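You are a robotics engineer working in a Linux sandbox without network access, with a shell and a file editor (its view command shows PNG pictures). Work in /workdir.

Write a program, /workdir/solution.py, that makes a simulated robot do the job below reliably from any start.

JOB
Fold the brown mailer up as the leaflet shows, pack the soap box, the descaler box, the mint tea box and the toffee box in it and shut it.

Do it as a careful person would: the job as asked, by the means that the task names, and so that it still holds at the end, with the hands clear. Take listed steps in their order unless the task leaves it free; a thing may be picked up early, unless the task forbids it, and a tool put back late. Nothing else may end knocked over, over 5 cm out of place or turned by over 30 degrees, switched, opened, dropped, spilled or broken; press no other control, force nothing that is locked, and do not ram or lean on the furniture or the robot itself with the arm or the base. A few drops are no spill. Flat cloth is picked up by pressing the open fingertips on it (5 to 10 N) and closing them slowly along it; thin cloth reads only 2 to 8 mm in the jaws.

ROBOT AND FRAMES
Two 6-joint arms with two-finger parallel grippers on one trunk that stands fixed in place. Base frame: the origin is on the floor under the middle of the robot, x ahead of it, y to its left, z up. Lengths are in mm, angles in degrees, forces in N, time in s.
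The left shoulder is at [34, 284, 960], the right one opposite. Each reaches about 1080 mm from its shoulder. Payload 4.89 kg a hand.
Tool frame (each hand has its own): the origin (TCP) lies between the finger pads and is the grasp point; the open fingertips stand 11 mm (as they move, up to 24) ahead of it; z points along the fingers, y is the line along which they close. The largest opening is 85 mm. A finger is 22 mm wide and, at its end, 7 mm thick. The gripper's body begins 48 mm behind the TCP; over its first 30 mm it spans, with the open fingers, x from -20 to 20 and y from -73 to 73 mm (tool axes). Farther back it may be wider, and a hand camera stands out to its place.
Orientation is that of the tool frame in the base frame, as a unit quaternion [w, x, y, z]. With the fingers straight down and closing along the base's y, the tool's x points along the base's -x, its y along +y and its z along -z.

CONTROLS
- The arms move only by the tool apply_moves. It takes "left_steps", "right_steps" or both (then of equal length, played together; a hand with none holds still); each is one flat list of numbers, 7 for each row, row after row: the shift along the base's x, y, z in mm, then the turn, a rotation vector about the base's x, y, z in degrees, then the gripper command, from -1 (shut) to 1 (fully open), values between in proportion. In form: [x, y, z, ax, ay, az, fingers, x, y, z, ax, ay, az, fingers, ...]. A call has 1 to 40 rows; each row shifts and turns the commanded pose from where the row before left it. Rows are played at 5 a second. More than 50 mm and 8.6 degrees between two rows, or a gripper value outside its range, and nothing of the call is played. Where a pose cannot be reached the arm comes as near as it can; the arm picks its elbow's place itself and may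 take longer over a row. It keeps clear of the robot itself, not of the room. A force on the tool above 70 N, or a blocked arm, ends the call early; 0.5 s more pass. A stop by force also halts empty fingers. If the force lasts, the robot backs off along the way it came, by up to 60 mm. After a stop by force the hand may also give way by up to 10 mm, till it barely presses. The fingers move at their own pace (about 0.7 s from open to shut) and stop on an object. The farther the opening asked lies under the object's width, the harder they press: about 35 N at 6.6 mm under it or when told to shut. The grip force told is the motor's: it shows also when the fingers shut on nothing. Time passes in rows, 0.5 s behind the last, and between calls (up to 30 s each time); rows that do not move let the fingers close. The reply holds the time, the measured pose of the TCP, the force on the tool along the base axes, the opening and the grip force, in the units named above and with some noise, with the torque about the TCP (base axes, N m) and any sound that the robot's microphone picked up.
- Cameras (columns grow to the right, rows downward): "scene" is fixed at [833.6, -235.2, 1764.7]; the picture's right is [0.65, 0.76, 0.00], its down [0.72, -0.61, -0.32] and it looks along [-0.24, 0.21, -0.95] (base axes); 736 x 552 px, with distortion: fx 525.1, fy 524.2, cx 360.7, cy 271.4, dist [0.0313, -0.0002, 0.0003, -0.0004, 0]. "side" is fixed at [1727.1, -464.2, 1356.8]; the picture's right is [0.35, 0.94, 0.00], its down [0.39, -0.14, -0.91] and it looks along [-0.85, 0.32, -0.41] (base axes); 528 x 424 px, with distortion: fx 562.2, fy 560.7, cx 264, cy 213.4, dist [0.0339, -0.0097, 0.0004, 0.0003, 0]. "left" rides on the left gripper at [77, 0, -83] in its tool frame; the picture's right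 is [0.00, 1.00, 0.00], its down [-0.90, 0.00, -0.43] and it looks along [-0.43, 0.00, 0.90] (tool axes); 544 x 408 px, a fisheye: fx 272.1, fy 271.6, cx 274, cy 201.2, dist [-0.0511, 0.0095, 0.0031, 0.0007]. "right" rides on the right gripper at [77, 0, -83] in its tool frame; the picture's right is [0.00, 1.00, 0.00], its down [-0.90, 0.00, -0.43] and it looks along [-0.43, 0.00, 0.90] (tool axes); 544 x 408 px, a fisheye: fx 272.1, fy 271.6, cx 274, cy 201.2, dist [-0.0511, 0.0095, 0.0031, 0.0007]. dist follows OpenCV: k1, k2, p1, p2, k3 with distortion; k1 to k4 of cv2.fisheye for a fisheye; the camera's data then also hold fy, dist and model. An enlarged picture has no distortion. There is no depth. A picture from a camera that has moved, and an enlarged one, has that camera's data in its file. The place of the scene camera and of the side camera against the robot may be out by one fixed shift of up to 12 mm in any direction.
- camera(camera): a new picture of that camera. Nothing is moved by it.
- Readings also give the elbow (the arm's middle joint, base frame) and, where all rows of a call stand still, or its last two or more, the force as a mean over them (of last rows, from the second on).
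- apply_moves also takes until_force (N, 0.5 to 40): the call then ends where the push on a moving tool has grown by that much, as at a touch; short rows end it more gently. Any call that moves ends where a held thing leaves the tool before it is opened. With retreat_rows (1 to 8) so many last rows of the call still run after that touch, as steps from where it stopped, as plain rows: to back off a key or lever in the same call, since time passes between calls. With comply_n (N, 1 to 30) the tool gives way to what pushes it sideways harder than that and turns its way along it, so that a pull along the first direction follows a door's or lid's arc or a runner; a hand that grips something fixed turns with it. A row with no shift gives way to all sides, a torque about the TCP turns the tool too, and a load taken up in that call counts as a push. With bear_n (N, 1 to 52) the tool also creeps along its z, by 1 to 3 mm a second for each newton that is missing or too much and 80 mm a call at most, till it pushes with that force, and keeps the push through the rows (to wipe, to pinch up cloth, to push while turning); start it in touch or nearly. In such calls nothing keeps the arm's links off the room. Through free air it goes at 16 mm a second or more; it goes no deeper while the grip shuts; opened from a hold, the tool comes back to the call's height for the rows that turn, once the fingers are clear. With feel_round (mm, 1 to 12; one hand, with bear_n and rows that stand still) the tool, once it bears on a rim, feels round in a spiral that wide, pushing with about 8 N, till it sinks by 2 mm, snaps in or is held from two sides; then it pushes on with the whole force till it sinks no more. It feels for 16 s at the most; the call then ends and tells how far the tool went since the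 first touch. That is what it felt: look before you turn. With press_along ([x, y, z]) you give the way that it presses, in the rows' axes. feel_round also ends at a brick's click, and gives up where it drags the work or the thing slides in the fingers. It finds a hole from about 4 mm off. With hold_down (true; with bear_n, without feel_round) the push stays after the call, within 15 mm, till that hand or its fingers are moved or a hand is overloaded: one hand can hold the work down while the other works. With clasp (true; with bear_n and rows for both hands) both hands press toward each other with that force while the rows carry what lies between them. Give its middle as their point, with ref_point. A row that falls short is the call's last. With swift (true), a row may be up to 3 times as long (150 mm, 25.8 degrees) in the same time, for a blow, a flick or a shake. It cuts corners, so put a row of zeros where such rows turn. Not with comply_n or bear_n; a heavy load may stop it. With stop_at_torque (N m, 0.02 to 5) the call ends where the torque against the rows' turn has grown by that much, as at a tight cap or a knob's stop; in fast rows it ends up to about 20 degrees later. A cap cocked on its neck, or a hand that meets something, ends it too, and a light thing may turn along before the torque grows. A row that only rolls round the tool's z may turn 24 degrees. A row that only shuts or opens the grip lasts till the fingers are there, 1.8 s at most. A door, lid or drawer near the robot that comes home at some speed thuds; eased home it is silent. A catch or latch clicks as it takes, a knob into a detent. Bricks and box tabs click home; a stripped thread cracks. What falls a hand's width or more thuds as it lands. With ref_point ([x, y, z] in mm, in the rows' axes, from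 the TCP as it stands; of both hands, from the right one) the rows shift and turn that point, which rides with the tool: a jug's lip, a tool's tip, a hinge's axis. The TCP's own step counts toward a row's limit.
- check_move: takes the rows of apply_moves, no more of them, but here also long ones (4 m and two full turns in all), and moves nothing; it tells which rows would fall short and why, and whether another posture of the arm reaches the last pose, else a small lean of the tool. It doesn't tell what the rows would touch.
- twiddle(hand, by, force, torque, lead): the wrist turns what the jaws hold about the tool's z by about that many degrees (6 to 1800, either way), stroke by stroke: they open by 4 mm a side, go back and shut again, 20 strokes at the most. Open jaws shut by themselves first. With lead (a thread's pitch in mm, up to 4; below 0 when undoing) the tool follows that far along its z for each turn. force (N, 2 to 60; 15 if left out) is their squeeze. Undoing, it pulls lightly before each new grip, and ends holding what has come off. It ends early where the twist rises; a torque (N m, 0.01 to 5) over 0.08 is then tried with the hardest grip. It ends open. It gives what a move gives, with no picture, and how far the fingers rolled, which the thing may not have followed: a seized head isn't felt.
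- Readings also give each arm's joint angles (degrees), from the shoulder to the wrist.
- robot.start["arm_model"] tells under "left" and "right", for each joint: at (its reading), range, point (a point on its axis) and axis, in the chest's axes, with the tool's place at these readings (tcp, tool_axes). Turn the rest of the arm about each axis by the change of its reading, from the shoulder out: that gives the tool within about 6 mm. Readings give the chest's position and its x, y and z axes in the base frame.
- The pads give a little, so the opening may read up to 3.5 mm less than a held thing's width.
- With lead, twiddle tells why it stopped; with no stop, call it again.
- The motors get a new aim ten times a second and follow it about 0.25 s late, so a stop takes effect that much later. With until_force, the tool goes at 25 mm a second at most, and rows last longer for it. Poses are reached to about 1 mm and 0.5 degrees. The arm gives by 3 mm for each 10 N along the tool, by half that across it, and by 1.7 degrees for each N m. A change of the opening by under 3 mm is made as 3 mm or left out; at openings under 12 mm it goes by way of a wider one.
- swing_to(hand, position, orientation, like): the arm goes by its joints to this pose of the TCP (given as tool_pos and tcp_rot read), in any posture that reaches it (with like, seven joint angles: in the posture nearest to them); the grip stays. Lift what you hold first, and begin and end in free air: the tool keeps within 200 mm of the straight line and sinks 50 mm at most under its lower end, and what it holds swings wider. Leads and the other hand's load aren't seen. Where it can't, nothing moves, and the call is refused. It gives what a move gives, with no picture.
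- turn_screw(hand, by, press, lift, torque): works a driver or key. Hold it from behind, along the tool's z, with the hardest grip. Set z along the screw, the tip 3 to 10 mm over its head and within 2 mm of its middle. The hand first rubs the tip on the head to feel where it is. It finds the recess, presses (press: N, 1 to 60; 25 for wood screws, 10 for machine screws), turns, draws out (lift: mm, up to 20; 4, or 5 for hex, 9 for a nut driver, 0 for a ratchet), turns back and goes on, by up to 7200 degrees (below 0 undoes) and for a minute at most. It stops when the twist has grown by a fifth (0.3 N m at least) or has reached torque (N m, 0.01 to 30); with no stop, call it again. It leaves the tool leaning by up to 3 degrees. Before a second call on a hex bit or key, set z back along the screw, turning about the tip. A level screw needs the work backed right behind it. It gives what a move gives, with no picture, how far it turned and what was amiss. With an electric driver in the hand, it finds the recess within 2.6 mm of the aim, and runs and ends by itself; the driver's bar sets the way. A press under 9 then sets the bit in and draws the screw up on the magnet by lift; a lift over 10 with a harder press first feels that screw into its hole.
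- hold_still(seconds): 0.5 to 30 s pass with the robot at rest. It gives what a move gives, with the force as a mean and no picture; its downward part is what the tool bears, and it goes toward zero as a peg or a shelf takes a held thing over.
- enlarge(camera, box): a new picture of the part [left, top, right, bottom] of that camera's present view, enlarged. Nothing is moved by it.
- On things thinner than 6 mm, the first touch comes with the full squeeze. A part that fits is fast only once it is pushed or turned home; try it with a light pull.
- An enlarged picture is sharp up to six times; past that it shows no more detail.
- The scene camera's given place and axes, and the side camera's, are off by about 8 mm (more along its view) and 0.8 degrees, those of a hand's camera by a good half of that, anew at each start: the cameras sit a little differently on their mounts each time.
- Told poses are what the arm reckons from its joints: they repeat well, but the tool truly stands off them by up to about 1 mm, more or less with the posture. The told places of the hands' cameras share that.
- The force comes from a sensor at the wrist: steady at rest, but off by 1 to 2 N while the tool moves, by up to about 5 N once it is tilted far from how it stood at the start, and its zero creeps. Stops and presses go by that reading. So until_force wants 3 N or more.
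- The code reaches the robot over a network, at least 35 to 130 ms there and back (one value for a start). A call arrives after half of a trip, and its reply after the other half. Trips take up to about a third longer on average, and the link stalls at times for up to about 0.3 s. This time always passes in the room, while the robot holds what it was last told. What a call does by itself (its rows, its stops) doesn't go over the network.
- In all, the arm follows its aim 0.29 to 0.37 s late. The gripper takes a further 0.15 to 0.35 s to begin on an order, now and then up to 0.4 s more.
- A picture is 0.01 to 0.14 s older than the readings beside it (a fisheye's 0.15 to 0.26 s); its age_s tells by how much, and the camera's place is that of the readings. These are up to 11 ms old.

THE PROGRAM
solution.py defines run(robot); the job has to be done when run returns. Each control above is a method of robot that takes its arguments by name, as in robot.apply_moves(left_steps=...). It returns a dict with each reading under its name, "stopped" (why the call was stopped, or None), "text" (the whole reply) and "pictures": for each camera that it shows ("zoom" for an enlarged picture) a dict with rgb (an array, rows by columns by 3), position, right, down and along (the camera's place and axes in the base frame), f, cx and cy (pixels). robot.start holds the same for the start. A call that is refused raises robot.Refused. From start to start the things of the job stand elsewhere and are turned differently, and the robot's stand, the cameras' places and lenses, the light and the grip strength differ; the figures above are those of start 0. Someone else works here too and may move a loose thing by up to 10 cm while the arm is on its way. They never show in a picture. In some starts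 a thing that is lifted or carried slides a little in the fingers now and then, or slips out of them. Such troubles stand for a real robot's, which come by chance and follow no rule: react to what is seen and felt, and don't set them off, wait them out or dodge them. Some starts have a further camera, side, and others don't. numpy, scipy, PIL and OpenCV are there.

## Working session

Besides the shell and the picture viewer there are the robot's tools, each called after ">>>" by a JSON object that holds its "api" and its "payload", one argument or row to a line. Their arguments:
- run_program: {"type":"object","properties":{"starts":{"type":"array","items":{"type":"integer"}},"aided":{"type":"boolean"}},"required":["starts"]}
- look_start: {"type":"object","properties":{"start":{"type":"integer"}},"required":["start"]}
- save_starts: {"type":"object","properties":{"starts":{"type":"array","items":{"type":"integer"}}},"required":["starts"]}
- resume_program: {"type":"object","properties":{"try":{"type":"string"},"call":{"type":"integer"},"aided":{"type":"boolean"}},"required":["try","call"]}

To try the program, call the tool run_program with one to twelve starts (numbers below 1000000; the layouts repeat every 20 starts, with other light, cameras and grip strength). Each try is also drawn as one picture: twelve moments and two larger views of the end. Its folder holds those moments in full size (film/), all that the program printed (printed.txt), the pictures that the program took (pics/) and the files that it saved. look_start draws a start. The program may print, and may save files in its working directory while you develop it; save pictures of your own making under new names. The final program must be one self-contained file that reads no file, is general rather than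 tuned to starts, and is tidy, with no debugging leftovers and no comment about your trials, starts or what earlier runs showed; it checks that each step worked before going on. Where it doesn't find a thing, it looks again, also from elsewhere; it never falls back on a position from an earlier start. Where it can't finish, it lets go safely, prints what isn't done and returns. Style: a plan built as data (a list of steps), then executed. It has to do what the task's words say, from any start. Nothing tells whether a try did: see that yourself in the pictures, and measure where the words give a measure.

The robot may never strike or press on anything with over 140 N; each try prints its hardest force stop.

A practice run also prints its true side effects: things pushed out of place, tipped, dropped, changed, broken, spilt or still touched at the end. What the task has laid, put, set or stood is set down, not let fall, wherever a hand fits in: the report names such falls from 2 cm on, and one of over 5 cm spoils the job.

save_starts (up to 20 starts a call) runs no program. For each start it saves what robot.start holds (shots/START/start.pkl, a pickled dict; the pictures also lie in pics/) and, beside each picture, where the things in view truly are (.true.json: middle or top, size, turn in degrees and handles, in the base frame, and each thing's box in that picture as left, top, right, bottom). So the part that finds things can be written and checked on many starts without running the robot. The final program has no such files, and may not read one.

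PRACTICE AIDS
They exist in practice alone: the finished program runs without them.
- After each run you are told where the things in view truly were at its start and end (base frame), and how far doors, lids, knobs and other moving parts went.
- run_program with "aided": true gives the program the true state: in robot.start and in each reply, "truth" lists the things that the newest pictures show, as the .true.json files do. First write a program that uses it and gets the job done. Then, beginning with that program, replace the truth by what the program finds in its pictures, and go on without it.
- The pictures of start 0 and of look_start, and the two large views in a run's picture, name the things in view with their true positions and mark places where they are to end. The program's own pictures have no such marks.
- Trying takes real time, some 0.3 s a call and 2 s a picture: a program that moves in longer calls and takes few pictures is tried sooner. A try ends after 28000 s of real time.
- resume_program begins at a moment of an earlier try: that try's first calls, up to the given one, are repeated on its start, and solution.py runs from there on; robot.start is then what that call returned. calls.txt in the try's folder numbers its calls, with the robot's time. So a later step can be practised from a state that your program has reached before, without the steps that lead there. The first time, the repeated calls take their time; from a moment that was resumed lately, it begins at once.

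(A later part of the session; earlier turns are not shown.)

>>> {"api": "run_program", "payload": {
  "starts": [186,206,181,197,180,182,183,187,188,191,192,199]
}}

```text
start 186: the program ran to its end; ended at 993 s after 556 calls; force stops 0; side effects: none; picture: runs/066_start186/film.png
truly, at the start (base frame, mm): brown mailer middle [732.0, 11.0, 741.0], turned 53.0 degrees; soap box middle [382.0, -87.0, 749.0], turned 98.0 degrees; brown mailer inside top [729.0, 13.0, 743.0], turned 53.0 degrees; descaler box middle [421.0, 19.0, 748.0], turned 146.0 degrees; mint tea box middle [898.0, 255.0, 749.0], turned -147.0 degrees; toffee box middle [996.0, 48.0, 748.0], turned 28.0 degrees; leaflet middle [590.0, 381.0, 873.0], turned 5.0 degrees; brown mailer left inner wall middle [614.0, -145.0, 741.0], turned to 0.0 degrees (shut 90.0, open 0.0); brown mailer left wall top middle [634.0, -119.0, 741.0], turned to 0.0 degrees (shut 90.0, open 0.0); brown mailer left front ear middle [730.0, -139.0, 741.0], turned to -0.0 degrees (shut 90.0, open 0.0); brown mailer left outer wall middle [655.0, -92.0, 741.0], turned to -0.0 degrees (shut 90.0, open 0.0); brown mailer right lid wing middle [656.0, 206.0, 741.0], turned to 0.0 degrees (shut 90.0, open 0.0); brown mailer left back ear middle [589.0, -32.0, 741.0], turned to 0.0 degrees (shut 90.0, open 0.0); brown mailer right back ear middle [735.0, 161.0, 741.0], turned to 0.0 degrees (shut 90.0, open 0.0); brown mailer front wall middle [804.0, -43.0, 741.0], turned to 0.0 degrees (shut 90.0, open 0.0); brown mailer tuck flap middle [524.0, 169.0, 741.0], turned to -0.0 degrees (shut 90.0, open 0.0)
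truly, at the end (base frame, mm): brown mailer middle [600.0, -80.0, 741.0], turned -89.0 degrees; soap box middle [626.0, -38.0, 752.0], turned -89.0 degrees; brown mailer inside top [604.0, -80.0, 743.0], turned -89.0 degrees; descaler box middle [629.0, -118.0, 751.0], turned 92.0 degrees; mint tea box middle [576.0, -40.0, 752.0], turned 92.0 degrees; toffee box middle [581.0, -119.0, 751.0], turned -88.0 degrees; leaflet middle [590.0, 381.0, 873.0], turned 5.0 degrees
truly, parts that move: brown mailer left inner wall turns from 90 (shut) to 0 (open) degrees: 0 at the start, 0 to 110.1 on the way, 91.5 at the end; brown mailer left wall top turns from 90 (shut) to 0 (open) degrees: 0 at the start, -0.8 to 97.8 on the way, 87.8 at the end; brown mailer left front ear turns from 90 (shut) to 0 (open) degrees: -0 at the start, -21.9 to 154 on the way, 89.5 at the end; brown mailer left outer wall turns from 90 (shut) to 0 (open) degrees: -0 at the start, -0.2 to 90.4 on the way, 89.5 at the end; brown mailer right lid wing turns from 90 (shut) to 0 (open) degrees: 0 at the start, 0 to 157.8 on the way, 92.9 at the end; brown mailer left back ear turns from 90 (shut) to 0 (open) degrees: 0 at the start, -19.2 to 146.4 on the way, 89.5 at the end; brown mailer right back ear turns from 90 (shut) to 0 (open) degrees: 0 at the start, -19.2 to 149.8 on the way, 89.5 at the end; brown mailer front wall turns from 90 (shut) to 0 (open) degrees: 0 at the start, 0 to 144.2 on the way, 89.4 at the end
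The mailer is folded, packed and shut.

start 206: the program ran to its end; ended at 1036 s after 548 calls; force stops 0; side effects: none; picture: runs/066_start206/film.png
truly, at the start (base frame, mm): brown mailer middle [732.0, 11.0, 741.0], turned 53.0 degrees; soap box middle [382.0, -87.0, 749.0], turned 98.0 degrees; brown mailer inside top [729.0, 14.0, 743.0], turned 53.0 degrees; descaler box middle [421.0, 19.0, 748.0], turned 146.0 degrees; mint tea box middle [898.0, 256.0, 749.0], turned -147.0 degrees; toffee box middle [996.0, 49.0, 748.0], turned 28.0 degrees; leaflet middle [590.0, 382.0, 873.0], turned 5.0 degrees; brown mailer tuck flap middle [524.0, 169.0, 741.0], turned to -0.0 degrees (shut 90.0, open 0.0); brown mailer right lid wing middle [656.0, 206.0, 741.0], turned to 0.0 degrees (shut 90.0, open 0.0); brown mailer left inner wall middle [614.0, -145.0, 741.0], turned to 0.0 degrees (shut 90.0, open 0.0); brown mailer left wall top middle [634.0, -119.0, 741.0], turned to 0.0 degrees (shut 90.0, open 0.0); brown mailer lid middle [591.0, 118.0, 741.0], turned to -0.0 degrees (shut 90.0, open 0.0); brown mailer left outer wall middle [655.0, -92.0, 741.0], turned to -0.0 degrees (shut 90.0, open 0.0); brown mailer left front ear middle [730.0, -139.0, 741.0], turned to -0.0 degrees (shut 90.0, open 0.0); brown mailer left back ear middle [589.0, -32.0, 741.0], turned to 0.0 degrees (shut 90.0, open 0.0); brown mailer right back ear middle [735.0, 161.0, 741.0], turned to 0.0 degrees (shut 90.0, open 0.0)
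truly, at the end (base frame, mm): brown mailer middle [598.0, -83.0, 741.0], turned -90.0 degrees; soap box middle [626.0, -39.0, 752.0], turned -91.0 degrees; brown mailer inside top [602.0, -83.0, 743.0], turned -90.0 degrees; descaler box middle [625.0, -120.0, 751.0], turned -89.0 degrees; mint tea box middle [577.0, -38.0, 753.0], turned 91.0 degrees; toffee box middle [577.0, -120.0, 751.0], turned 90.0 degrees; leaflet middle [583.0, 395.0, 873.0], turned 3.0 degrees
truly, parts that move: brown mailer tuck flap turns from 90 (shut) to 0 (open) degrees: -0 at the start, -0 to 117 on the way, 89.3 at the end; brown mailer right lid wing turns from 90 (shut) to 0 (open) degrees: 0 at the start, 0 to 158.8 on the way, 93.9 at the end; brown mailer left inner wall turns from 90 (shut) to 0 (open) degrees: 0 at the start, 0 to 110 on the way, 91 at the end; brown mailer left wall top turns from 90 (shut) to 0 (open) degrees: 0 at the start, -0.9 to 98 on the way, 88.3 at the end; brown mailer lid turns from 90 (shut) to 0 (open) degrees: -0 at the start, -32.7 to 90.4 on the way, 90.3 at the end; brown mailer left outer wall turns from 90 (shut) to 0 (open) degrees: -0 at the start, -0.4 to 90.4 on the way, 89.5 at the end; brown mailer left front ear turns from 90 (shut) to 0 (open) degrees: -0 at the start, -24.3 to 153.4 on the way, 89.5 at the end; brown mailer left back ear turns from 90 (shut) to 0 (open) degrees: 0 at the start, -18.9 to 145.6 on the way, 89.5 at the end
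The mailer is folded, packed and shut.

start 181: the program ran to its end; ended at 1003 s after 534 calls; force stops 0; side effects: none; picture: runs/066_start181/film.png
truly, at the start (base frame, mm): brown mailer middle [681.0, -97.0, 741.0], turned 35.0 degrees; soap box middle [330.0, -59.0, 749.0], turned -22.0 degrees; brown mailer inside top [679.0, -93.0, 743.0], turned 35.0 degrees; descaler box middle [420.0, 142.0, 748.0], turned -25.0 degrees; mint tea box middle [997.0, -136.0, 749.0], turned -43.0 degrees; toffee box middle [808.0, 192.0, 748.0], turned -21.0 degrees; brown mailer left front ear middle [634.0, -239.0, 741.0], turned to -0.0 degrees (shut 90.0, open 0.0); brown mailer front wall middle [733.0, -169.0, 741.0], turned to 0.0 degrees (shut 90.0, open 0.0); leaflet middle [582.0, 346.0, 873.0], turned 1.0 degrees; brown mailer left outer wall middle [576.0, -171.0, 741.0], turned to -0.0 degrees (shut 90.0, open 0.0); brown mailer left wall top middle [549.0, -191.0, 741.0], turned to 0.0 degrees (shut 90.0, open 0.0); brown mailer left inner wall middle [521.0, -210.0, 741.0], turned to 0.0 degrees (shut 90.0, open 0.0); brown mailer tuck flap middle [530.0, 117.0, 741.0], turned to -0.0 degrees (shut 90.0, open 0.0); brown mailer right front ear middle [831.0, -99.0, 741.0], turned to -0.0 degrees (shut 90.0, open 0.0); brown mailer lid middle [579.0, 48.0, 741.0], turned to -0.0 degrees (shut 90.0, open 0.0); brown mailer right lid wing middle [668.0, 112.0, 741.0], turned to 0.0 degrees (shut 90.0, open 0.0)
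truly, at the end (base frame, mm): brown mailer middle [597.0, -135.0, 741.0], turned -90.0 degrees; soap box middle [626.0, -93.0, 752.0], turned 89.0 degrees; brown mailer inside top [601.0, -135.0, 743.0], turned -90.0 degrees; descaler box middle [624.0, -174.0, 751.0], turned 91.0 degrees; mint tea box middle [575.0, -93.0, 752.0], turned 90.0 degrees; toffee box middle [575.0, -173.0, 751.0], turned -90.0 degrees; leaflet middle [582.0, 346.0, 873.0], turned 1.0 degrees
truly, parts that move: brown mailer left front ear turns from 90 (shut) to 0 (open) degrees: -0 at the start, -20.6 to 152.9 on the way, 89.5 at the end; brown mailer front wall turns from 90 (shut) to 0 (open) degrees: 0 at the start, 0 to 143.8 on the way, 89.6 at the end; brown mailer left outer wall turns from 90 (shut) to 0 (open) degrees: -0 at the start, -0.3 to 90.4 on the way, 89.6 at the end; brown mailer left wall top turns from 90 (shut) to 0 (open) degrees: 0 at the start, -0.9 to 99.1 on the way, 92.6 at the end; brown mailer left inner wall turns from 90 (shut) to 0 (open) degrees: 0 at the start, 0 to 109.9 on the way, 86.8 at the end; brown mailer tuck flap turns from 90 (shut) to 0 (open) degrees: -0 at the start, -0.1 to 116.3 on the way, 89.4 at the end; brown mailer right front ear turns from 90 (shut) to 0 (open) degrees: -0 at the start, -20.6 to 152.9 on the way, 89.5 at the end; brown mailer lid turns from 90 (shut) to 0 (open) degrees: -0 at the start, -35.6 to 90.2 on the way, 90.2 at the end
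The mailer is folded, packed and shut.

start 197: the program ran to its end; ended at 1019 s after 546 calls; force stops 0; side effects: none; picture: runs/066_start197/film.png
truly, at the start (base frame, mm): brown mailer middle [604.0, 20.0, 741.0], turned 36.0 degrees; soap box middle [298.0, 27.0, 749.0], turned -129.0 degrees; brown mailer inside top [601.0, 23.0, 743.0], turned 36.0 degrees; descaler box middle [339.0, 278.0, 748.0], turned -124.0 degrees; mint tea box middle [868.0, 54.0, 749.0], turned 13.0 degrees; toffee box middle [941.0, 167.0, 748.0], turned 124.0 degrees; leaflet middle [710.0, 387.0, 873.0], turned 0.0 degrees; brown mailer left front ear middle [559.0, -123.0, 741.0], turned to -0.0 degrees (shut 90.0, open 0.0); brown mailer left wall top middle [473.0, -77.0, 741.0], turned to 0.0 degrees (shut 90.0, open 0.0); brown mailer left outer wall middle [500.0, -56.0, 741.0], turned to -0.0 degrees (shut 90.0, open 0.0); brown mailer left inner wall middle [446.0, -96.0, 741.0], turned to 0.0 degrees (shut 90.0, open 0.0); brown mailer front wall middle [657.0, -51.0, 741.0], turned to 0.0 degrees (shut 90.0, open 0.0); brown mailer left back ear middle [454.0, 19.0, 741.0], turned to 0.0 degrees (shut 90.0, open 0.0); brown mailer back wall middle [550.0, 92.0, 741.0], turned to -0.0 degrees (shut 90.0, open 0.0); brown mailer right lid wing middle [586.0, 229.0, 741.0], turned to 0.0 degrees (shut 90.0, open 0.0); brown mailer right front ear middle [754.0, 21.0, 741.0], turned to -0.0 degrees (shut 90.0, open 0.0)
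truly, at the end (base frame, mm): brown mailer middle [594.0, -82.0, 741.0], turned -90.0 degrees; soap box middle [621.0, -39.0, 752.0], turned 90.0 degrees; brown mailer inside top [598.0, -82.0, 743.0], turned -90.0 degrees; descaler box middle [621.0, -119.0, 751.0], turned 90.0 degrees; mint tea box middle [571.0, -40.0, 752.0], turned -90.0 degrees; toffee box middle [573.0, -119.0, 751.0], turned -90.0 degrees
truly, parts that move: brown mailer left front ear turns from 90 (shut) to 0 (open) degrees: -0 at the start, -23.9 to 155.7 on the way, 89.5 at the end; brown mailer left wall top turns from 90 (shut) to 0 (open) degrees: 0 at the start, -0.8 to 92.9 on the way, 87.5 at the end; brown mailer left outer wall turns from 90 (shut) to 0 (open) degrees: -0 at the start, -0.3 to 90.4 on the way, 89.6 at the end; brown mailer left inner wall turns from 90 (shut) to 0 (open) degrees: 0 at the start, 0 to 110.1 on the way, 91.8 at the end; brown mailer front wall turns from 90 (shut) to 0 (open) degrees: 0 at the start, 0 to 145 on the way, 89.2 at the end; brown mailer left back ear turns from 90 (shut) to 0 (open) degrees: 0 at the start, -18.8 to 144.7 on the way, 89.5 at the end; brown mailer back wall turns from 90 (shut) to 0 (open) degrees: -0 at the start, -0 to 144.4 on the way, 90.1 at the end; brown mailer right lid wing turns from 90 (shut) to 0 (open) degrees: 0 at the start, 0 to 160 on the way, 94.2 at the end
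Trying to pack the mint tea box: the mint tea box is not in the jaws
The mailer is folded, packed and shut.

start 180: the program ran to its end; ended at 968 s after 509 calls; force stops 0; side effects: none; picture: runs/066_start180/film.png
truly, at the start (base frame, mm): brown mailer middle [632.0, -95.0, 741.0], turned -5.0 degrees; soap box middle [433.0, 116.0, 749.0], turned 87.0 degrees; brown mailer inside top [632.0, -91.0, 743.0], turned -5.0 degrees; descaler box middle [303.0, 104.0, 748.0], turned 34.0 degrees; mint tea box middle [987.0, -96.0, 749.0], turned 14.0 degrees; toffee box middle [829.0, 18.0, 748.0], turned -130.0 degrees; leaflet middle [562.0, 314.0, 873.0], turned 5.0 degrees; brown mailer front wall middle [623.0, -184.0, 741.0], turned to 0.0 degrees (shut 90.0, open 0.0); brown mailer right front ear middle [744.0, -194.0, 741.0], turned to -0.0 degrees (shut 90.0, open 0.0); brown mailer left front ear middle [503.0, -171.0, 741.0], turned to -0.0 degrees (shut 90.0, open 0.0); brown mailer right outer wall middle [760.0, -107.0, 741.0], turned to -0.0 degrees (shut 90.0, open 0.0); brown mailer right wall top middle [794.0, -111.0, 741.0], turned to 0.0 degrees (shut 90.0, open 0.0); brown mailer tuck flap middle [657.0, 166.0, 741.0], turned to -0.0 degrees (shut 90.0, open 0.0); brown mailer right inner wall middle [827.0, -114.0, 741.0], turned to 0.0 degrees (shut 90.0, open 0.0); brown mailer left outer wall middle [503.0, -83.0, 741.0], turned to -0.0 degrees (shut 90.0, open 0.0); brown mailer left lid wing middle [540.0, 93.0, 741.0], turned to 0.0 degrees (shut 90.0, open 0.0)
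truly, at the end (base frame, mm): brown mailer middle [597.0, -134.0, 741.0], turned -90.0 degrees; soap box middle [625.0, -93.0, 752.0], turned -91.0 degrees; brown mailer inside top [601.0, -134.0, 743.0], turned -90.0 degrees; descaler box middle [628.0, -174.0, 751.0], turned -90.0 degrees; mint tea box middle [575.0, -94.0, 752.0], turned 90.0 degrees; toffee box middle [575.0, -174.0, 751.0], turned 91.0 degrees; leaflet middle [562.0, 314.0, 873.0], turned 5.0 degrees
truly, parts that move: brown mailer front wall turns from 90 (shut) to 0 (open) degrees: 0 at the start, 0 to 144.9 on the way, 89.3 at the end; brown mailer right front ear turns from 90 (shut) to 0 (open) degrees: -0 at the start, -23.7 to 147.2 on the way, 89.5 at the end; brown mailer left front ear turns from 90 (shut) to 0 (open) degrees: -0 at the start, -23.7 to 153.3 on the way, 89.5 at the end; brown mailer right outer wall turns from 90 (shut) to 0 (open) degrees: -0 at the start, -2 to 90.4 on the way, 89.5 at the end; brown mailer right wall top turns from 90 (shut) to 0 (open) degrees: 0 at the start, 0 to 98.3 on the way, 88.3 at the end; brown mailer tuck flap turns from 90 (shut) to 0 (open) degrees: -0 at the start, -0.1 to 115.3 on the way, 89.4 at the end; brown mailer right inner wall turns from 90 (shut) to 0 (open) degrees: 0 at the start, 0 to 109.9 on the way, 91 at the end; brown mailer left outer wall turns from 90 (shut) to 0 (open) degrees: -0 at the start, -0.3 to 90.4 on the way, 89.6 at the end
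Trying to pack the toffee box: the toffee box is not in the jaws
The mailer is folded, packed and shut.

start 182: the program ran to its end; ended at 975 s after 523 calls; force stops 0; side effects: none; picture: runs/066_start182/film.png
truly, at the start (base frame, mm): brown mailer middle [677.0, -83.0, 741.0], turned -25.0 degrees; soap box middle [389.0, -51.0, 749.0], turned -74.0 degrees; brown mailer inside top [679.0, -79.0, 743.0], turned -25.0 degrees; descaler box middle [517.0, 174.0, 748.0], turned 91.0 degrees; mint tea box middle [931.0, 152.0, 749.0], turned 114.0 degrees; toffee box middle [1010.0, -46.0, 748.0], turned -139.0 degrees; leaflet middle [613.0, 376.0, 873.0], turned 6.0 degrees; brown mailer left front ear middle [530.0, -111.0, 741.0], turned to -0.0 degrees (shut 90.0, open 0.0); brown mailer front wall middle [639.0, -163.0, 741.0], turned to 0.0 degrees (shut 90.0, open 0.0); brown mailer left lid wing middle [654.0, 125.0, 741.0], turned to 0.0 degrees (shut 90.0, open 0.0); brown mailer left outer wall middle [560.0, -28.0, 741.0], turned to -0.0 degrees (shut 90.0, open 0.0); brown mailer left wall top middle [530.0, -13.0, 741.0], turned to 0.0 degrees (shut 90.0, open 0.0); brown mailer tuck flap middle [789.0, 154.0, 741.0], turned to -0.0 degrees (shut 90.0, open 0.0); brown mailer left back ear middle [605.0, 49.0, 741.0], turned to 0.0 degrees (shut 90.0, open 0.0); brown mailer left inner wall middle [499.0, 1.0, 741.0], turned to 0.0 degrees (shut 90.0, open 0.0); brown mailer right front ear middle [749.0, -214.0, 741.0], turned to -0.0 degrees (shut 90.0, open 0.0)
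truly, at the end (base frame, mm): brown mailer middle [599.0, -82.0, 741.0], turned -91.0 degrees; soap box middle [628.0, -42.0, 752.0], turned 89.0 degrees; brown mailer inside top [603.0, -82.0, 743.0], turned -91.0 degrees; descaler box middle [626.0, -123.0, 751.0], turned -91.0 degrees; mint tea box middle [575.0, -42.0, 752.0], turned -90.0 degrees; toffee box middle [577.0, -122.0, 751.0], turned 91.0 degrees; leaflet middle [613.0, 376.0, 873.0], turned 6.0 degrees
truly, parts that move: brown mailer left front ear turns from 90 (shut) to 0 (open) degrees: -0 at the start, -21.3 to 152 on the way, 89.5 at the end; brown mailer front wall turns from 90 (shut) to 0 (open) degrees: 0 at the start, 0 to 144 on the way, 89.3 at the end; brown mailer left lid wing turns from 90 (shut) to 0 (open) degrees: 0 at the start, 0 to 161.1 on the way, 95.5 at the end; brown mailer left outer wall turns from 90 (shut) to 0 (open) degrees: -0 at the start, -0.3 to 90.4 on the way, 89.6 at the end; brown mailer left wall top turns from 90 (shut) to 0 (open) degrees: 0 at the start, -0.8 to 99.1 on the way, 92.7 at the end; brown mailer tuck flap turns from 90 (shut) to 0 (open) degrees: -0 at the start, -0 to 114.6 on the way, 89.9 at the end; brown mailer left back ear turns from 90 (shut) to 0 (open) degrees: 0 at the start, -20.7 to 150.3 on the way, 89.5 at the end; brown mailer left inner wall turns from 90 (shut) to 0 (open) degrees: 0 at the start, 0 to 109.1 on the way, 86.7 at the end
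Trying to pack the soap box: the soap box is not in the jaws
The mailer is folded, packed and shut.

start 183: the program ran to its end; ended at 951 s after 506 calls; force stops 0; side effects: none; picture: runs/066_start183/film.png
truly, at the start (base frame, mm): brown mailer middle [595.0, -172.0, 741.0], turned -37.0 degrees; soap box middle [335.0, -166.0, 749.0], turned 28.0 degrees; brown mailer inside top [597.0, -169.0, 743.0], turned -37.0 degrees; descaler box middle [294.0, -24.0, 748.0], turned 70.0 degrees; mint tea box middle [878.0, -154.0, 749.0], turned 161.0 degrees; toffee box middle [941.0, -1.0, 748.0], turned 81.0 degrees; leaflet middle [631.0, 262.0, 873.0], turned 9.0 degrees; brown mailer front wall middle [542.0, -244.0, 741.0], turned to 0.0 degrees (shut 90.0, open 0.0); brown mailer left lid wing middle [614.0, 36.0, 741.0], turned to 0.0 degrees (shut 90.0, open 0.0); brown mailer right front ear middle [640.0, -315.0, 741.0], turned to -0.0 degrees (shut 90.0, open 0.0); brown mailer left back ear middle [551.0, -29.0, 741.0], turned to 0.0 degrees (shut 90.0, open 0.0); brown mailer right outer wall middle [699.0, -249.0, 741.0], turned to -0.0 degrees (shut 90.0, open 0.0); brown mailer left front ear middle [445.0, -170.0, 741.0], turned to -0.0 degrees (shut 90.0, open 0.0); brown mailer right wall top middle [726.0, -269.0, 741.0], turned to 0.0 degrees (shut 90.0, open 0.0); brown mailer tuck flap middle [751.0, 38.0, 741.0], turned to -0.0 degrees (shut 90.0, open 0.0); brown mailer lid middle [701.0, -30.0, 741.0], turned to -0.0 degrees (shut 90.0, open 0.0)
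truly, at the end (base frame, mm): brown mailer middle [596.0, -187.0, 741.0], turned -91.0 degrees; soap box middle [625.0, -147.0, 752.0], turned -91.0 degrees; brown mailer inside top [600.0, -187.0, 743.0], turned -91.0 degrees; descaler box middle [623.0, -228.0, 751.0], turned 90.0 degrees; mint tea box middle [574.0, -147.0, 752.0], turned -90.0 degrees; toffee box middle [579.0, -227.0, 751.0], turned 89.0 degrees; brown mailer right wall top middle [595.0, -283.0, 803.0], turned to 87.7 degrees (shut 90.0, open 0.0)
truly, parts that move: brown mailer front wall turns from 90 (shut) to 0 (open) degrees: 0 at the start, 0 to 144.6 on the way, 89.4 at the end; brown mailer left lid wing turns from 90 (shut) to 0 (open) degrees: 0 at the start, 0 to 159.8 on the way, 94.6 at the end; brown mailer right front ear turns from 90 (shut) to 0 (open) degrees: -0 at the start, -22.9 to 151 on the way, 89.5 at the end; brown mailer left back ear turns from 90 (shut) to 0 (open) degrees: 0 at the start, -18.7 to 148.4 on the way, 89.5 at the end; brown mailer right outer wall turns from 90 (shut) to 0 (open) degrees: -0 at the start, -2 to 90.4 on the way, 89.5 at the end; brown mailer left front ear turns from 90 (shut) to 0 (open) degrees: -0 at the start, -22.9 to 155.7 on the way, 89.5 at the end; brown mailer right wall top turns from 90 (shut) to 0 (open) degrees: 0 at the start, 0 to 98.4 on the way, 87.7 at the end; brown mailer tuck flap turns from 90 (shut) to 0 (open) degrees: -0 at the start, -0 to 116.2 on the way, 89.4 at the end
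Trying to pack the descaler box: the descaler box is not in the jaws
The mailer is folded, packed and shut.

start 187: the program ran to its end; ended at 1058 s after 588 calls; force stops 0; side effects: none; picture: runs/066_start187/film.png
truly, at the start (base frame, mm): brown mailer middle [616.0, -46.0, 741.0], turned -32.0 degrees; soap box middle [304.0, -139.0, 749.0], turned -83.0 degrees; brown mailer inside top [618.0, -43.0, 743.0], turned -32.0 degrees; descaler box middle [352.0, 91.0, 748.0], turned 107.0 degrees; mint tea box middle [994.0, -119.0, 749.0], turned 145.0 degrees; toffee box middle [951.0, 16.0, 748.0], turned -163.0 degrees; leaflet middle [586.0, 322.0, 873.0], turned 4.0 degrees; brown mailer left back ear middle [560.0, 93.0, 741.0], turned to 0.0 degrees (shut 90.0, open 0.0); brown mailer left lid wing middle [618.0, 163.0, 741.0], turned to 0.0 degrees (shut 90.0, open 0.0); brown mailer left wall top middle [478.0, 40.0, 741.0], turned to 0.0 degrees (shut 90.0, open 0.0); brown mailer left outer wall middle [507.0, 22.0, 741.0], turned to -0.0 degrees (shut 90.0, open 0.0); brown mailer left inner wall middle [450.0, 58.0, 741.0], turned to 0.0 degrees (shut 90.0, open 0.0); brown mailer right front ear middle [673.0, -185.0, 741.0], turned to -0.0 degrees (shut 90.0, open 0.0); brown mailer back wall middle [664.0, 30.0, 741.0], turned to -0.0 degrees (shut 90.0, open 0.0); brown mailer lid middle [710.0, 105.0, 741.0], turned to -0.0 degrees (shut 90.0, open 0.0); brown mailer right inner wall middle [783.0, -150.0, 741.0], turned to 0.0 degrees (shut 90.0, open 0.0)
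truly, at the end (base frame, mm): brown mailer middle [596.0, -133.0, 741.0], turned -91.0 degrees; soap box middle [623.0, -92.0, 752.0], turned -91.0 degrees; brown mailer inside top [600.0, -133.0, 743.0], turned -91.0 degrees; descaler box middle [622.0, -173.0, 751.0], turned -91.0 degrees; mint tea box middle [574.0, -90.0, 752.0], turned -91.0 degrees; toffee box middle [576.0, -171.0, 751.0], turned 90.0 degrees; leaflet middle [586.0, 324.0, 873.0], turned 3.0 degrees
truly, parts that move: brown mailer left back ear turns from 90 (shut) to 0 (open) degrees: 0 at the start, -22.3 to 148.8 on the way, 90 at the end; brown mailer left lid wing turns from 90 (shut) to 0 (open) degrees: 0 at the start, 0 to 159.1 on the way, 94.2 at the end; brown mailer left wall top turns from 90 (shut) to 0 (open) degrees: 0 at the start, -0.9 to 98.1 on the way, 90.1 at the end; brown mailer left outer wall turns from 90 (shut) to 0 (open) degrees: -0 at the start, -0.2 to 90.4 on the way, 89.5 at the end; brown mailer left inner wall turns from 90 (shut) to 0 (open) degrees: 0 at the start, 0 to 109.6 on the way, 89.3 at the end; brown mailer right front ear turns from 90 (shut) to 0 (open) degrees: -0 at the start, -20.7 to 152.4 on the way, 89.5 at the end; brown mailer back wall turns from 90 (shut) to 0 (open) degrees: -0 at the start, -0 to 145.8 on the way, 90.2 at the end; brown mailer lid turns from 90 (shut) to 0 (open) degrees: -0 at the start, -34.3 to 89.6 on the way, 89.6 at the end
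Trying to pack the soap box: the soap box is not in the jaws
The mailer is folded, packed and shut.

start 188: the program ran to its end; ended at 963 s after 531 calls; force stops 0; side effects: none; picture: runs/066_start188/film.png
truly, at the start (base frame, mm): brown mailer middle [600.0, -48.0, 741.0], turned 0.0 degrees; soap box middle [348.0, 99.0, 749.0], turned 169.0 degrees; brown mailer inside top [600.0, -44.0, 743.0], turned 0.0 degrees; descaler box middle [375.0, -150.0, 748.0], turned -174.0 degrees; mint tea box middle [787.0, 141.0, 749.0], turned 79.0 degrees; toffee box middle [959.0, -9.0, 748.0], turned -88.0 degrees; brown mailer right front ear middle [721.0, -136.0, 741.0], turned to -0.0 degrees (shut 90.0, open 0.0); brown mailer front wall middle [599.0, -137.0, 741.0], turned to 0.0 degrees (shut 90.0, open 0.0); leaflet middle [644.0, 370.0, 873.0], turned -4.0 degrees; brown mailer right outer wall middle [729.0, -48.0, 741.0], turned to -0.0 degrees (shut 90.0, open 0.0); brown mailer right wall top middle [763.0, -48.0, 741.0], turned to 0.0 degrees (shut 90.0, open 0.0); brown mailer tuck flap middle [601.0, 214.0, 741.0], turned to -0.0 degrees (shut 90.0, open 0.0); brown mailer lid middle [601.0, 130.0, 741.0], turned to -0.0 degrees (shut 90.0, open 0.0); brown mailer right inner wall middle [796.0, -49.0, 741.0], turned to 0.0 degrees (shut 90.0, open 0.0); brown mailer right lid wing middle [710.0, 130.0, 741.0], turned to 0.0 degrees (shut 90.0, open 0.0); brown mailer left lid wing middle [491.0, 131.0, 741.0], turned to 0.0 degrees (shut 90.0, open 0.0)
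truly, at the end (base frame, mm): brown mailer middle [595.0, -85.0, 741.0], turned -90.0 degrees; soap box middle [621.0, -42.0, 752.0], turned -90.0 degrees; brown mailer inside top [599.0, -85.0, 743.0], turned -90.0 degrees; descaler box middle [621.0, -124.0, 751.0], turned -91.0 degrees; mint tea box middle [574.0, -42.0, 752.0], turned -91.0 degrees; toffee box middle [573.0, -123.0, 751.0], turned 90.0 degrees; leaflet middle [644.0, 370.0, 873.0], turned -4.0 degrees
truly, parts that move: brown mailer right front ear turns from 90 (shut) to 0 (open) degrees: -0 at the start, -22 to 151.3 on the way, 89.5 at the end; brown mailer front wall turns from 90 (shut) to 0 (open) degrees: 0 at the start, 0 to 144.3 on the way, 89.2 at the end; brown mailer right outer wall turns from 90 (shut) to 0 (open) degrees: -0 at the start, -2 to 90.4 on the way, 89.6 at the end; brown mailer right wall top turns from 90 (shut) to 0 (open) degrees: 0 at the start, 0 to 98.3 on the way, 91.8 at the end; brown mailer tuck flap turns from 90 (shut) to 0 (open) degrees: -0 at the start, -0 to 115.3 on the way, 89.1 at the end; brown mailer lid turns from 90 (shut) to 0 (open) degrees: -0 at the start, -33.5 to 90.5 on the way, 90.5 at the end; brown mailer right inner wall turns from 90 (shut) to 0 (open) degrees: 0 at the start, 0 to 109.9 on the way, 87.5 at the end; brown mailer right lid wing turns from 90 (shut) to 0 (open) degrees: 0 at the start, 0 to 159.8 on the way, 94.1 at the end
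Trying to put the descaler box ready: the descaler box does not stay put
The mailer is folded, packed and shut.

start 191: the program ran to its end; ended at 971 s after 528 calls; force stops 0; side effects: none; picture: runs/066_start191/film.png
truly, at the start (base frame, mm): brown mailer middle [679.0, 74.0, 741.0], turned 149.0 degrees; soap box middle [381.0, -16.0, 749.0], turned -126.0 degrees; brown mailer inside top [677.0, 70.0, 743.0], turned 149.0 degrees; descaler box middle [379.0, 102.0, 748.0], turned 139.0 degrees; mint tea box middle [1063.0, -135.0, 749.0], turned 2.0 degrees; toffee box middle [965.0, -43.0, 748.0], turned -50.0 degrees; leaflet middle [769.0, 328.0, 873.0], turned -3.0 degrees; brown mailer right front ear middle [621.0, 212.0, 741.0], turned to -0.0 degrees (shut 90.0, open 0.0); brown mailer left lid wing middle [680.0, -136.0, 741.0], turned to 0.0 degrees (shut 90.0, open 0.0); brown mailer front wall middle [725.0, 150.0, 741.0], turned to 0.0 degrees (shut 90.0, open 0.0); brown mailer tuck flap middle [543.0, -150.0, 741.0], turned to -0.0 degrees (shut 90.0, open 0.0); brown mailer right outer wall middle [569.0, 141.0, 741.0], turned to -0.0 degrees (shut 90.0, open 0.0); brown mailer right wall top middle [540.0, 158.0, 741.0], turned to 0.0 degrees (shut 90.0, open 0.0); brown mailer right inner wall middle [511.0, 175.0, 741.0], turned to 0.0 degrees (shut 90.0, open 0.0); brown mailer left back ear middle [737.0, -65.0, 741.0], turned to 0.0 degrees (shut 90.0, open 0.0); brown mailer lid middle [587.0, -78.0, 741.0], turned to -0.0 degrees (shut 90.0, open 0.0)
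truly, at the end (base frame, mm): brown mailer middle [597.0, -131.0, 741.0], turned -90.0 degrees; soap box middle [622.0, -88.0, 752.0], turned 90.0 degrees; brown mailer inside top [601.0, -131.0, 743.0], turned -90.0 degrees; descaler box middle [623.0, -168.0, 751.0], turned 90.0 degrees; mint tea box middle [573.0, -88.0, 752.0], turned -90.0 degrees; toffee box middle [575.0, -168.0, 751.0], turned -89.0 degrees
truly, parts that move: brown mailer right front ear turns from 90 (shut) to 0 (open) degrees: -0 at the start, -24.6 to 153 on the way, 89.5 at the end; brown mailer left lid wing turns from 90 (shut) to 0 (open) degrees: 0 at the start, 0 to 157.6 on the way, 93.2 at the end; brown mailer front wall turns from 90 (shut) to 0 (open) degrees: 0 at the start, 0 to 145.2 on the way, 89.2 at the end; brown mailer tuck flap turns from 90 (shut) to 0 (open) degrees: -0 at the start, -0.1 to 116.8 on the way, 89.9 at the end; brown mailer right outer wall turns from 90 (shut) to 0 (open) degrees: -0 at the start, -1.9 to 90.4 on the way, 89.6 at the end; brown mailer right wall top turns from 90 (shut) to 0 (open) degrees: 0 at the start, 0 to 98.7 on the way, 90.9 at the end; brown mailer right inner wall turns from 90 (shut) to 0 (open) degrees: 0 at the start, 0 to 108.7 on the way, 88.4 at the end; brown mailer left back ear turns from 90 (shut) to 0 (open) degrees: 0 at the start, -15.8 to 144.9 on the way, 90 at the end
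The mailer is folded, packed and shut.

start 192: the program ran to its end; ended at 976 s after 532 calls; force stops 0; side effects: none; picture: runs/066_start192/film.png
truly, at the start (base frame, mm): brown mailer middle [659.0, -204.0, 741.0], turned -27.0 degrees; soap box middle [313.0, 8.0, 749.0], turned -77.0 degrees; brown mailer inside top [661.0, -200.0, 743.0], turned -27.0 degrees; descaler box middle [293.0, -137.0, 748.0], turned 121.0 degrees; mint tea box middle [929.0, -20.0, 749.0], turned 152.0 degrees; toffee box middle [933.0, 82.0, 748.0], turned -172.0 degrees; leaflet middle [702.0, 232.0, 873.0], turned -1.0 degrees; brown mailer front wall middle [619.0, -283.0, 741.0], turned to 0.0 degrees (shut 90.0, open 0.0); brown mailer left front ear middle [511.0, -228.0, 741.0], turned to -0.0 degrees (shut 90.0, open 0.0); brown mailer left outer wall middle [543.0, -146.0, 741.0], turned to -0.0 degrees (shut 90.0, open 0.0); brown mailer right front ear middle [728.0, -337.0, 741.0], turned to -0.0 degrees (shut 90.0, open 0.0); brown mailer left lid wing middle [641.0, 5.0, 741.0], turned to 0.0 degrees (shut 90.0, open 0.0); brown mailer tuck flap middle [776.0, 31.0, 741.0], turned to -0.0 degrees (shut 90.0, open 0.0); brown mailer left wall top middle [513.0, -131.0, 741.0], turned to 0.0 degrees (shut 90.0, open 0.0); brown mailer left inner wall middle [483.0, -116.0, 741.0], turned to 0.0 degrees (shut 90.0, open 0.0); brown mailer right outer wall middle [774.0, -261.0, 741.0], turned to -0.0 degrees (shut 90.0, open 0.0)
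truly, at the end (base frame, mm): brown mailer middle [595.0, -235.0, 741.0], turned -90.0 degrees; soap box middle [623.0, -194.0, 752.0], turned 90.0 degrees; brown mailer inside top [599.0, -235.0, 743.0], turned -90.0 degrees; descaler box middle [623.0, -274.0, 751.0], turned -90.0 degrees; mint tea box middle [573.0, -193.0, 752.0], turned -90.0 degrees; toffee box middle [575.0, -274.0, 751.0], turned 90.0 degrees; brown mailer right wall top middle [595.0, -330.0, 803.0], turned to 88.9 degrees (shut 90.0, open 0.0); brown mailer right front ear middle [562.0, -330.0, 771.0], turned to 89.5 degrees (shut 90.0, open 0.0); brown mailer right outer wall middle [595.0, -334.0, 772.0], turned to 89.5 degrees (shut 90.0, open 0.0); brown mailer right lid wing middle [595.0, -321.0, 779.0], turned to 94.3 degrees (shut 90.0, open 0.0); brown mailer right inner wall middle [595.0, -327.0, 773.0], turned to 90.5 degrees (shut 90.0, open 0.0)
truly, parts that move: brown mailer front wall turns from 90 (shut) to 0 (open) degrees: 0 at the start, 0 to 145 on the way, 89.3 at the end; brown mailer left front ear turns from 90 (shut) to 0 (open) degrees: -0 at the start, -24.1 to 153.9 on the way, 89.5 at the end; brown mailer left outer wall turns from 90 (shut) to 0 (open) degrees: -0 at the start, -0.1 to 90.4 on the way, 89.6 at the end; brown mailer right front ear turns from 90 (shut) to 0 (open) degrees: -0 at the start, -24.1 to 155.3 on the way, 89.5 at the end; brown mailer left lid wing turns from 90 (shut) to 0 (open) degrees: 0 at the start, 0 to 160.3 on the way, 95 at the end; brown mailer tuck flap turns from 90 (shut) to 0 (open) degrees: -0 at the start, -0.1 to 116.8 on the way, 89.6 at the end; brown mailer left wall top turns from 90 (shut) to 0 (open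) degrees: 0 at the start, -0.9 to 98.5 on the way, 92.4 at the end; brown mailer left inner wall turns from 90 (shut) to 0 (open) degrees: 0 at the start, 0 to 110.8 on the way, 86.9 at the end
Trying to put the toffee box ready: the toffee box is not to be seen as expected
Trying to pack the soap box: the soap box is not in the jaws
The mailer is folded, packed and shut.

start 199: the program ran to its end; ended at 972 s after 553 calls; force stops 0; side effects: none; picture: runs/066_start199/film.png
truly, at the start (base frame, mm): brown mailer middle [645.0, -119.0, 741.0], turned 12.0 degrees; soap box middle [316.0, 80.0, 749.0], turned -73.0 degrees; brown mailer inside top [644.0, -115.0, 743.0], turned 12.0 degrees; descaler box middle [357.0, -54.0, 748.0], turned 99.0 degrees; mint tea box middle [950.0, -150.0, 749.0], turned -103.0 degrees; toffee box middle [826.0, 98.0, 748.0], turned -163.0 degrees; leaflet middle [654.0, 291.0, 873.0], turned -1.0 degrees; brown mailer left front ear middle [544.0, -230.0, 741.0], turned to -0.0 degrees (shut 90.0, open 0.0); brown mailer front wall middle [663.0, -206.0, 741.0], turned to 0.0 degrees (shut 90.0, open 0.0); brown mailer tuck flap middle [591.0, 137.0, 741.0], turned to -0.0 degrees (shut 90.0, open 0.0); brown mailer left outer wall middle [519.0, -145.0, 741.0], turned to -0.0 degrees (shut 90.0, open 0.0); brown mailer left wall top middle [486.0, -152.0, 741.0], turned to 0.0 degrees (shut 90.0, open 0.0); brown mailer right lid wing middle [716.0, 78.0, 741.0], turned to 0.0 degrees (shut 90.0, open 0.0); brown mailer left inner wall middle [453.0, -159.0, 741.0], turned to 0.0 degrees (shut 90.0, open 0.0); brown mailer right front ear middle [782.0, -181.0, 741.0], turned to -0.0 degrees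 (shut 90.0, open 0.0); brown mailer lid middle [609.0, 55.0, 741.0], turned to -0.0 degrees (shut 90.0, open 0.0)
truly, at the end (base frame, mm): brown mailer middle [597.0, -184.0, 741.0], turned -90.0 degrees; soap box middle [625.0, -142.0, 752.0], turned 90.0 degrees; brown mailer inside top [601.0, -184.0, 743.0], turned -90.0 degrees; descaler box middle [624.0, -222.0, 751.0], turned -90.0 degrees; mint tea box middle [573.0, -142.0, 752.0], turned 90.0 degrees; toffee box middle [577.0, -222.0, 751.0], turned 90.0 degrees
truly, parts that move: brown mailer left front ear turns from 90 (shut) to 0 (open) degrees: -0 at the start, -21.5 to 150.6 on the way, 89.5 at the end; brown mailer front wall turns from 90 (shut) to 0 (open) degrees: 0 at the start, 0 to 144.1 on the way, 89.3 at the end; brown mailer tuck flap turns from 90 (shut) to 0 (open) degrees: -0 at the start, -0.2 to 115.6 on the way, 89.7 at the end; brown mailer left outer wall turns from 90 (shut) to 0 (open) degrees: -0 at the start, -0.2 to 90.4 on the way, 89.6 at the end; brown mailer left wall top turns from 90 (shut) to 0 (open) degrees: 0 at the start, -0.8 to 97.7 on the way, 87.2 at the end; brown mailer right lid wing turns from 90 (shut) to 0 (open) degrees: 0 at the start, 0 to 157.7 on the way, 93.1 at the end; brown mailer left inner wall turns from 90 (shut) to 0 (open) degrees: 0 at the start, 0 to 109.8 on the way, 92.1 at the end; brown mailer right front ear turns from 90 (shut) to 0 (open) degrees: -0 at the start, -21.5 to 153.3 on the way, 89.5 at the end
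Trying to pack the soap box: the soap box is not in the jaws
Trying to pack the descaler box: the descaler box is not in the jaws
Trying to pack the toffee box: the toffee box is not in the jaws
The mailer is folded, packed and shut.
```

```bash
cd /workdir
python - <<'E'
import glob,cv2,numpy as np
fs=sorted(glob.glob('runs/066_start206/film/*.png'))
ims=[]
for f in fs:
    im=cv2.imread(f); im=cv2.resize(im,(400,300),interpolation=cv2.INTER_AREA)
    cv2.putText(im,f.split('/')[-1][:-4],(5,20),0,0.6,(0,0,255),2); ims.append(im)
cv2.imwrite('mine/f206.png',np.vstack([np.hstack(ims[i:i+4]) for i in range(0,12,4)]))
E
ls runs/066_start206/pics/*.png | wc -l
```

```text
163
```

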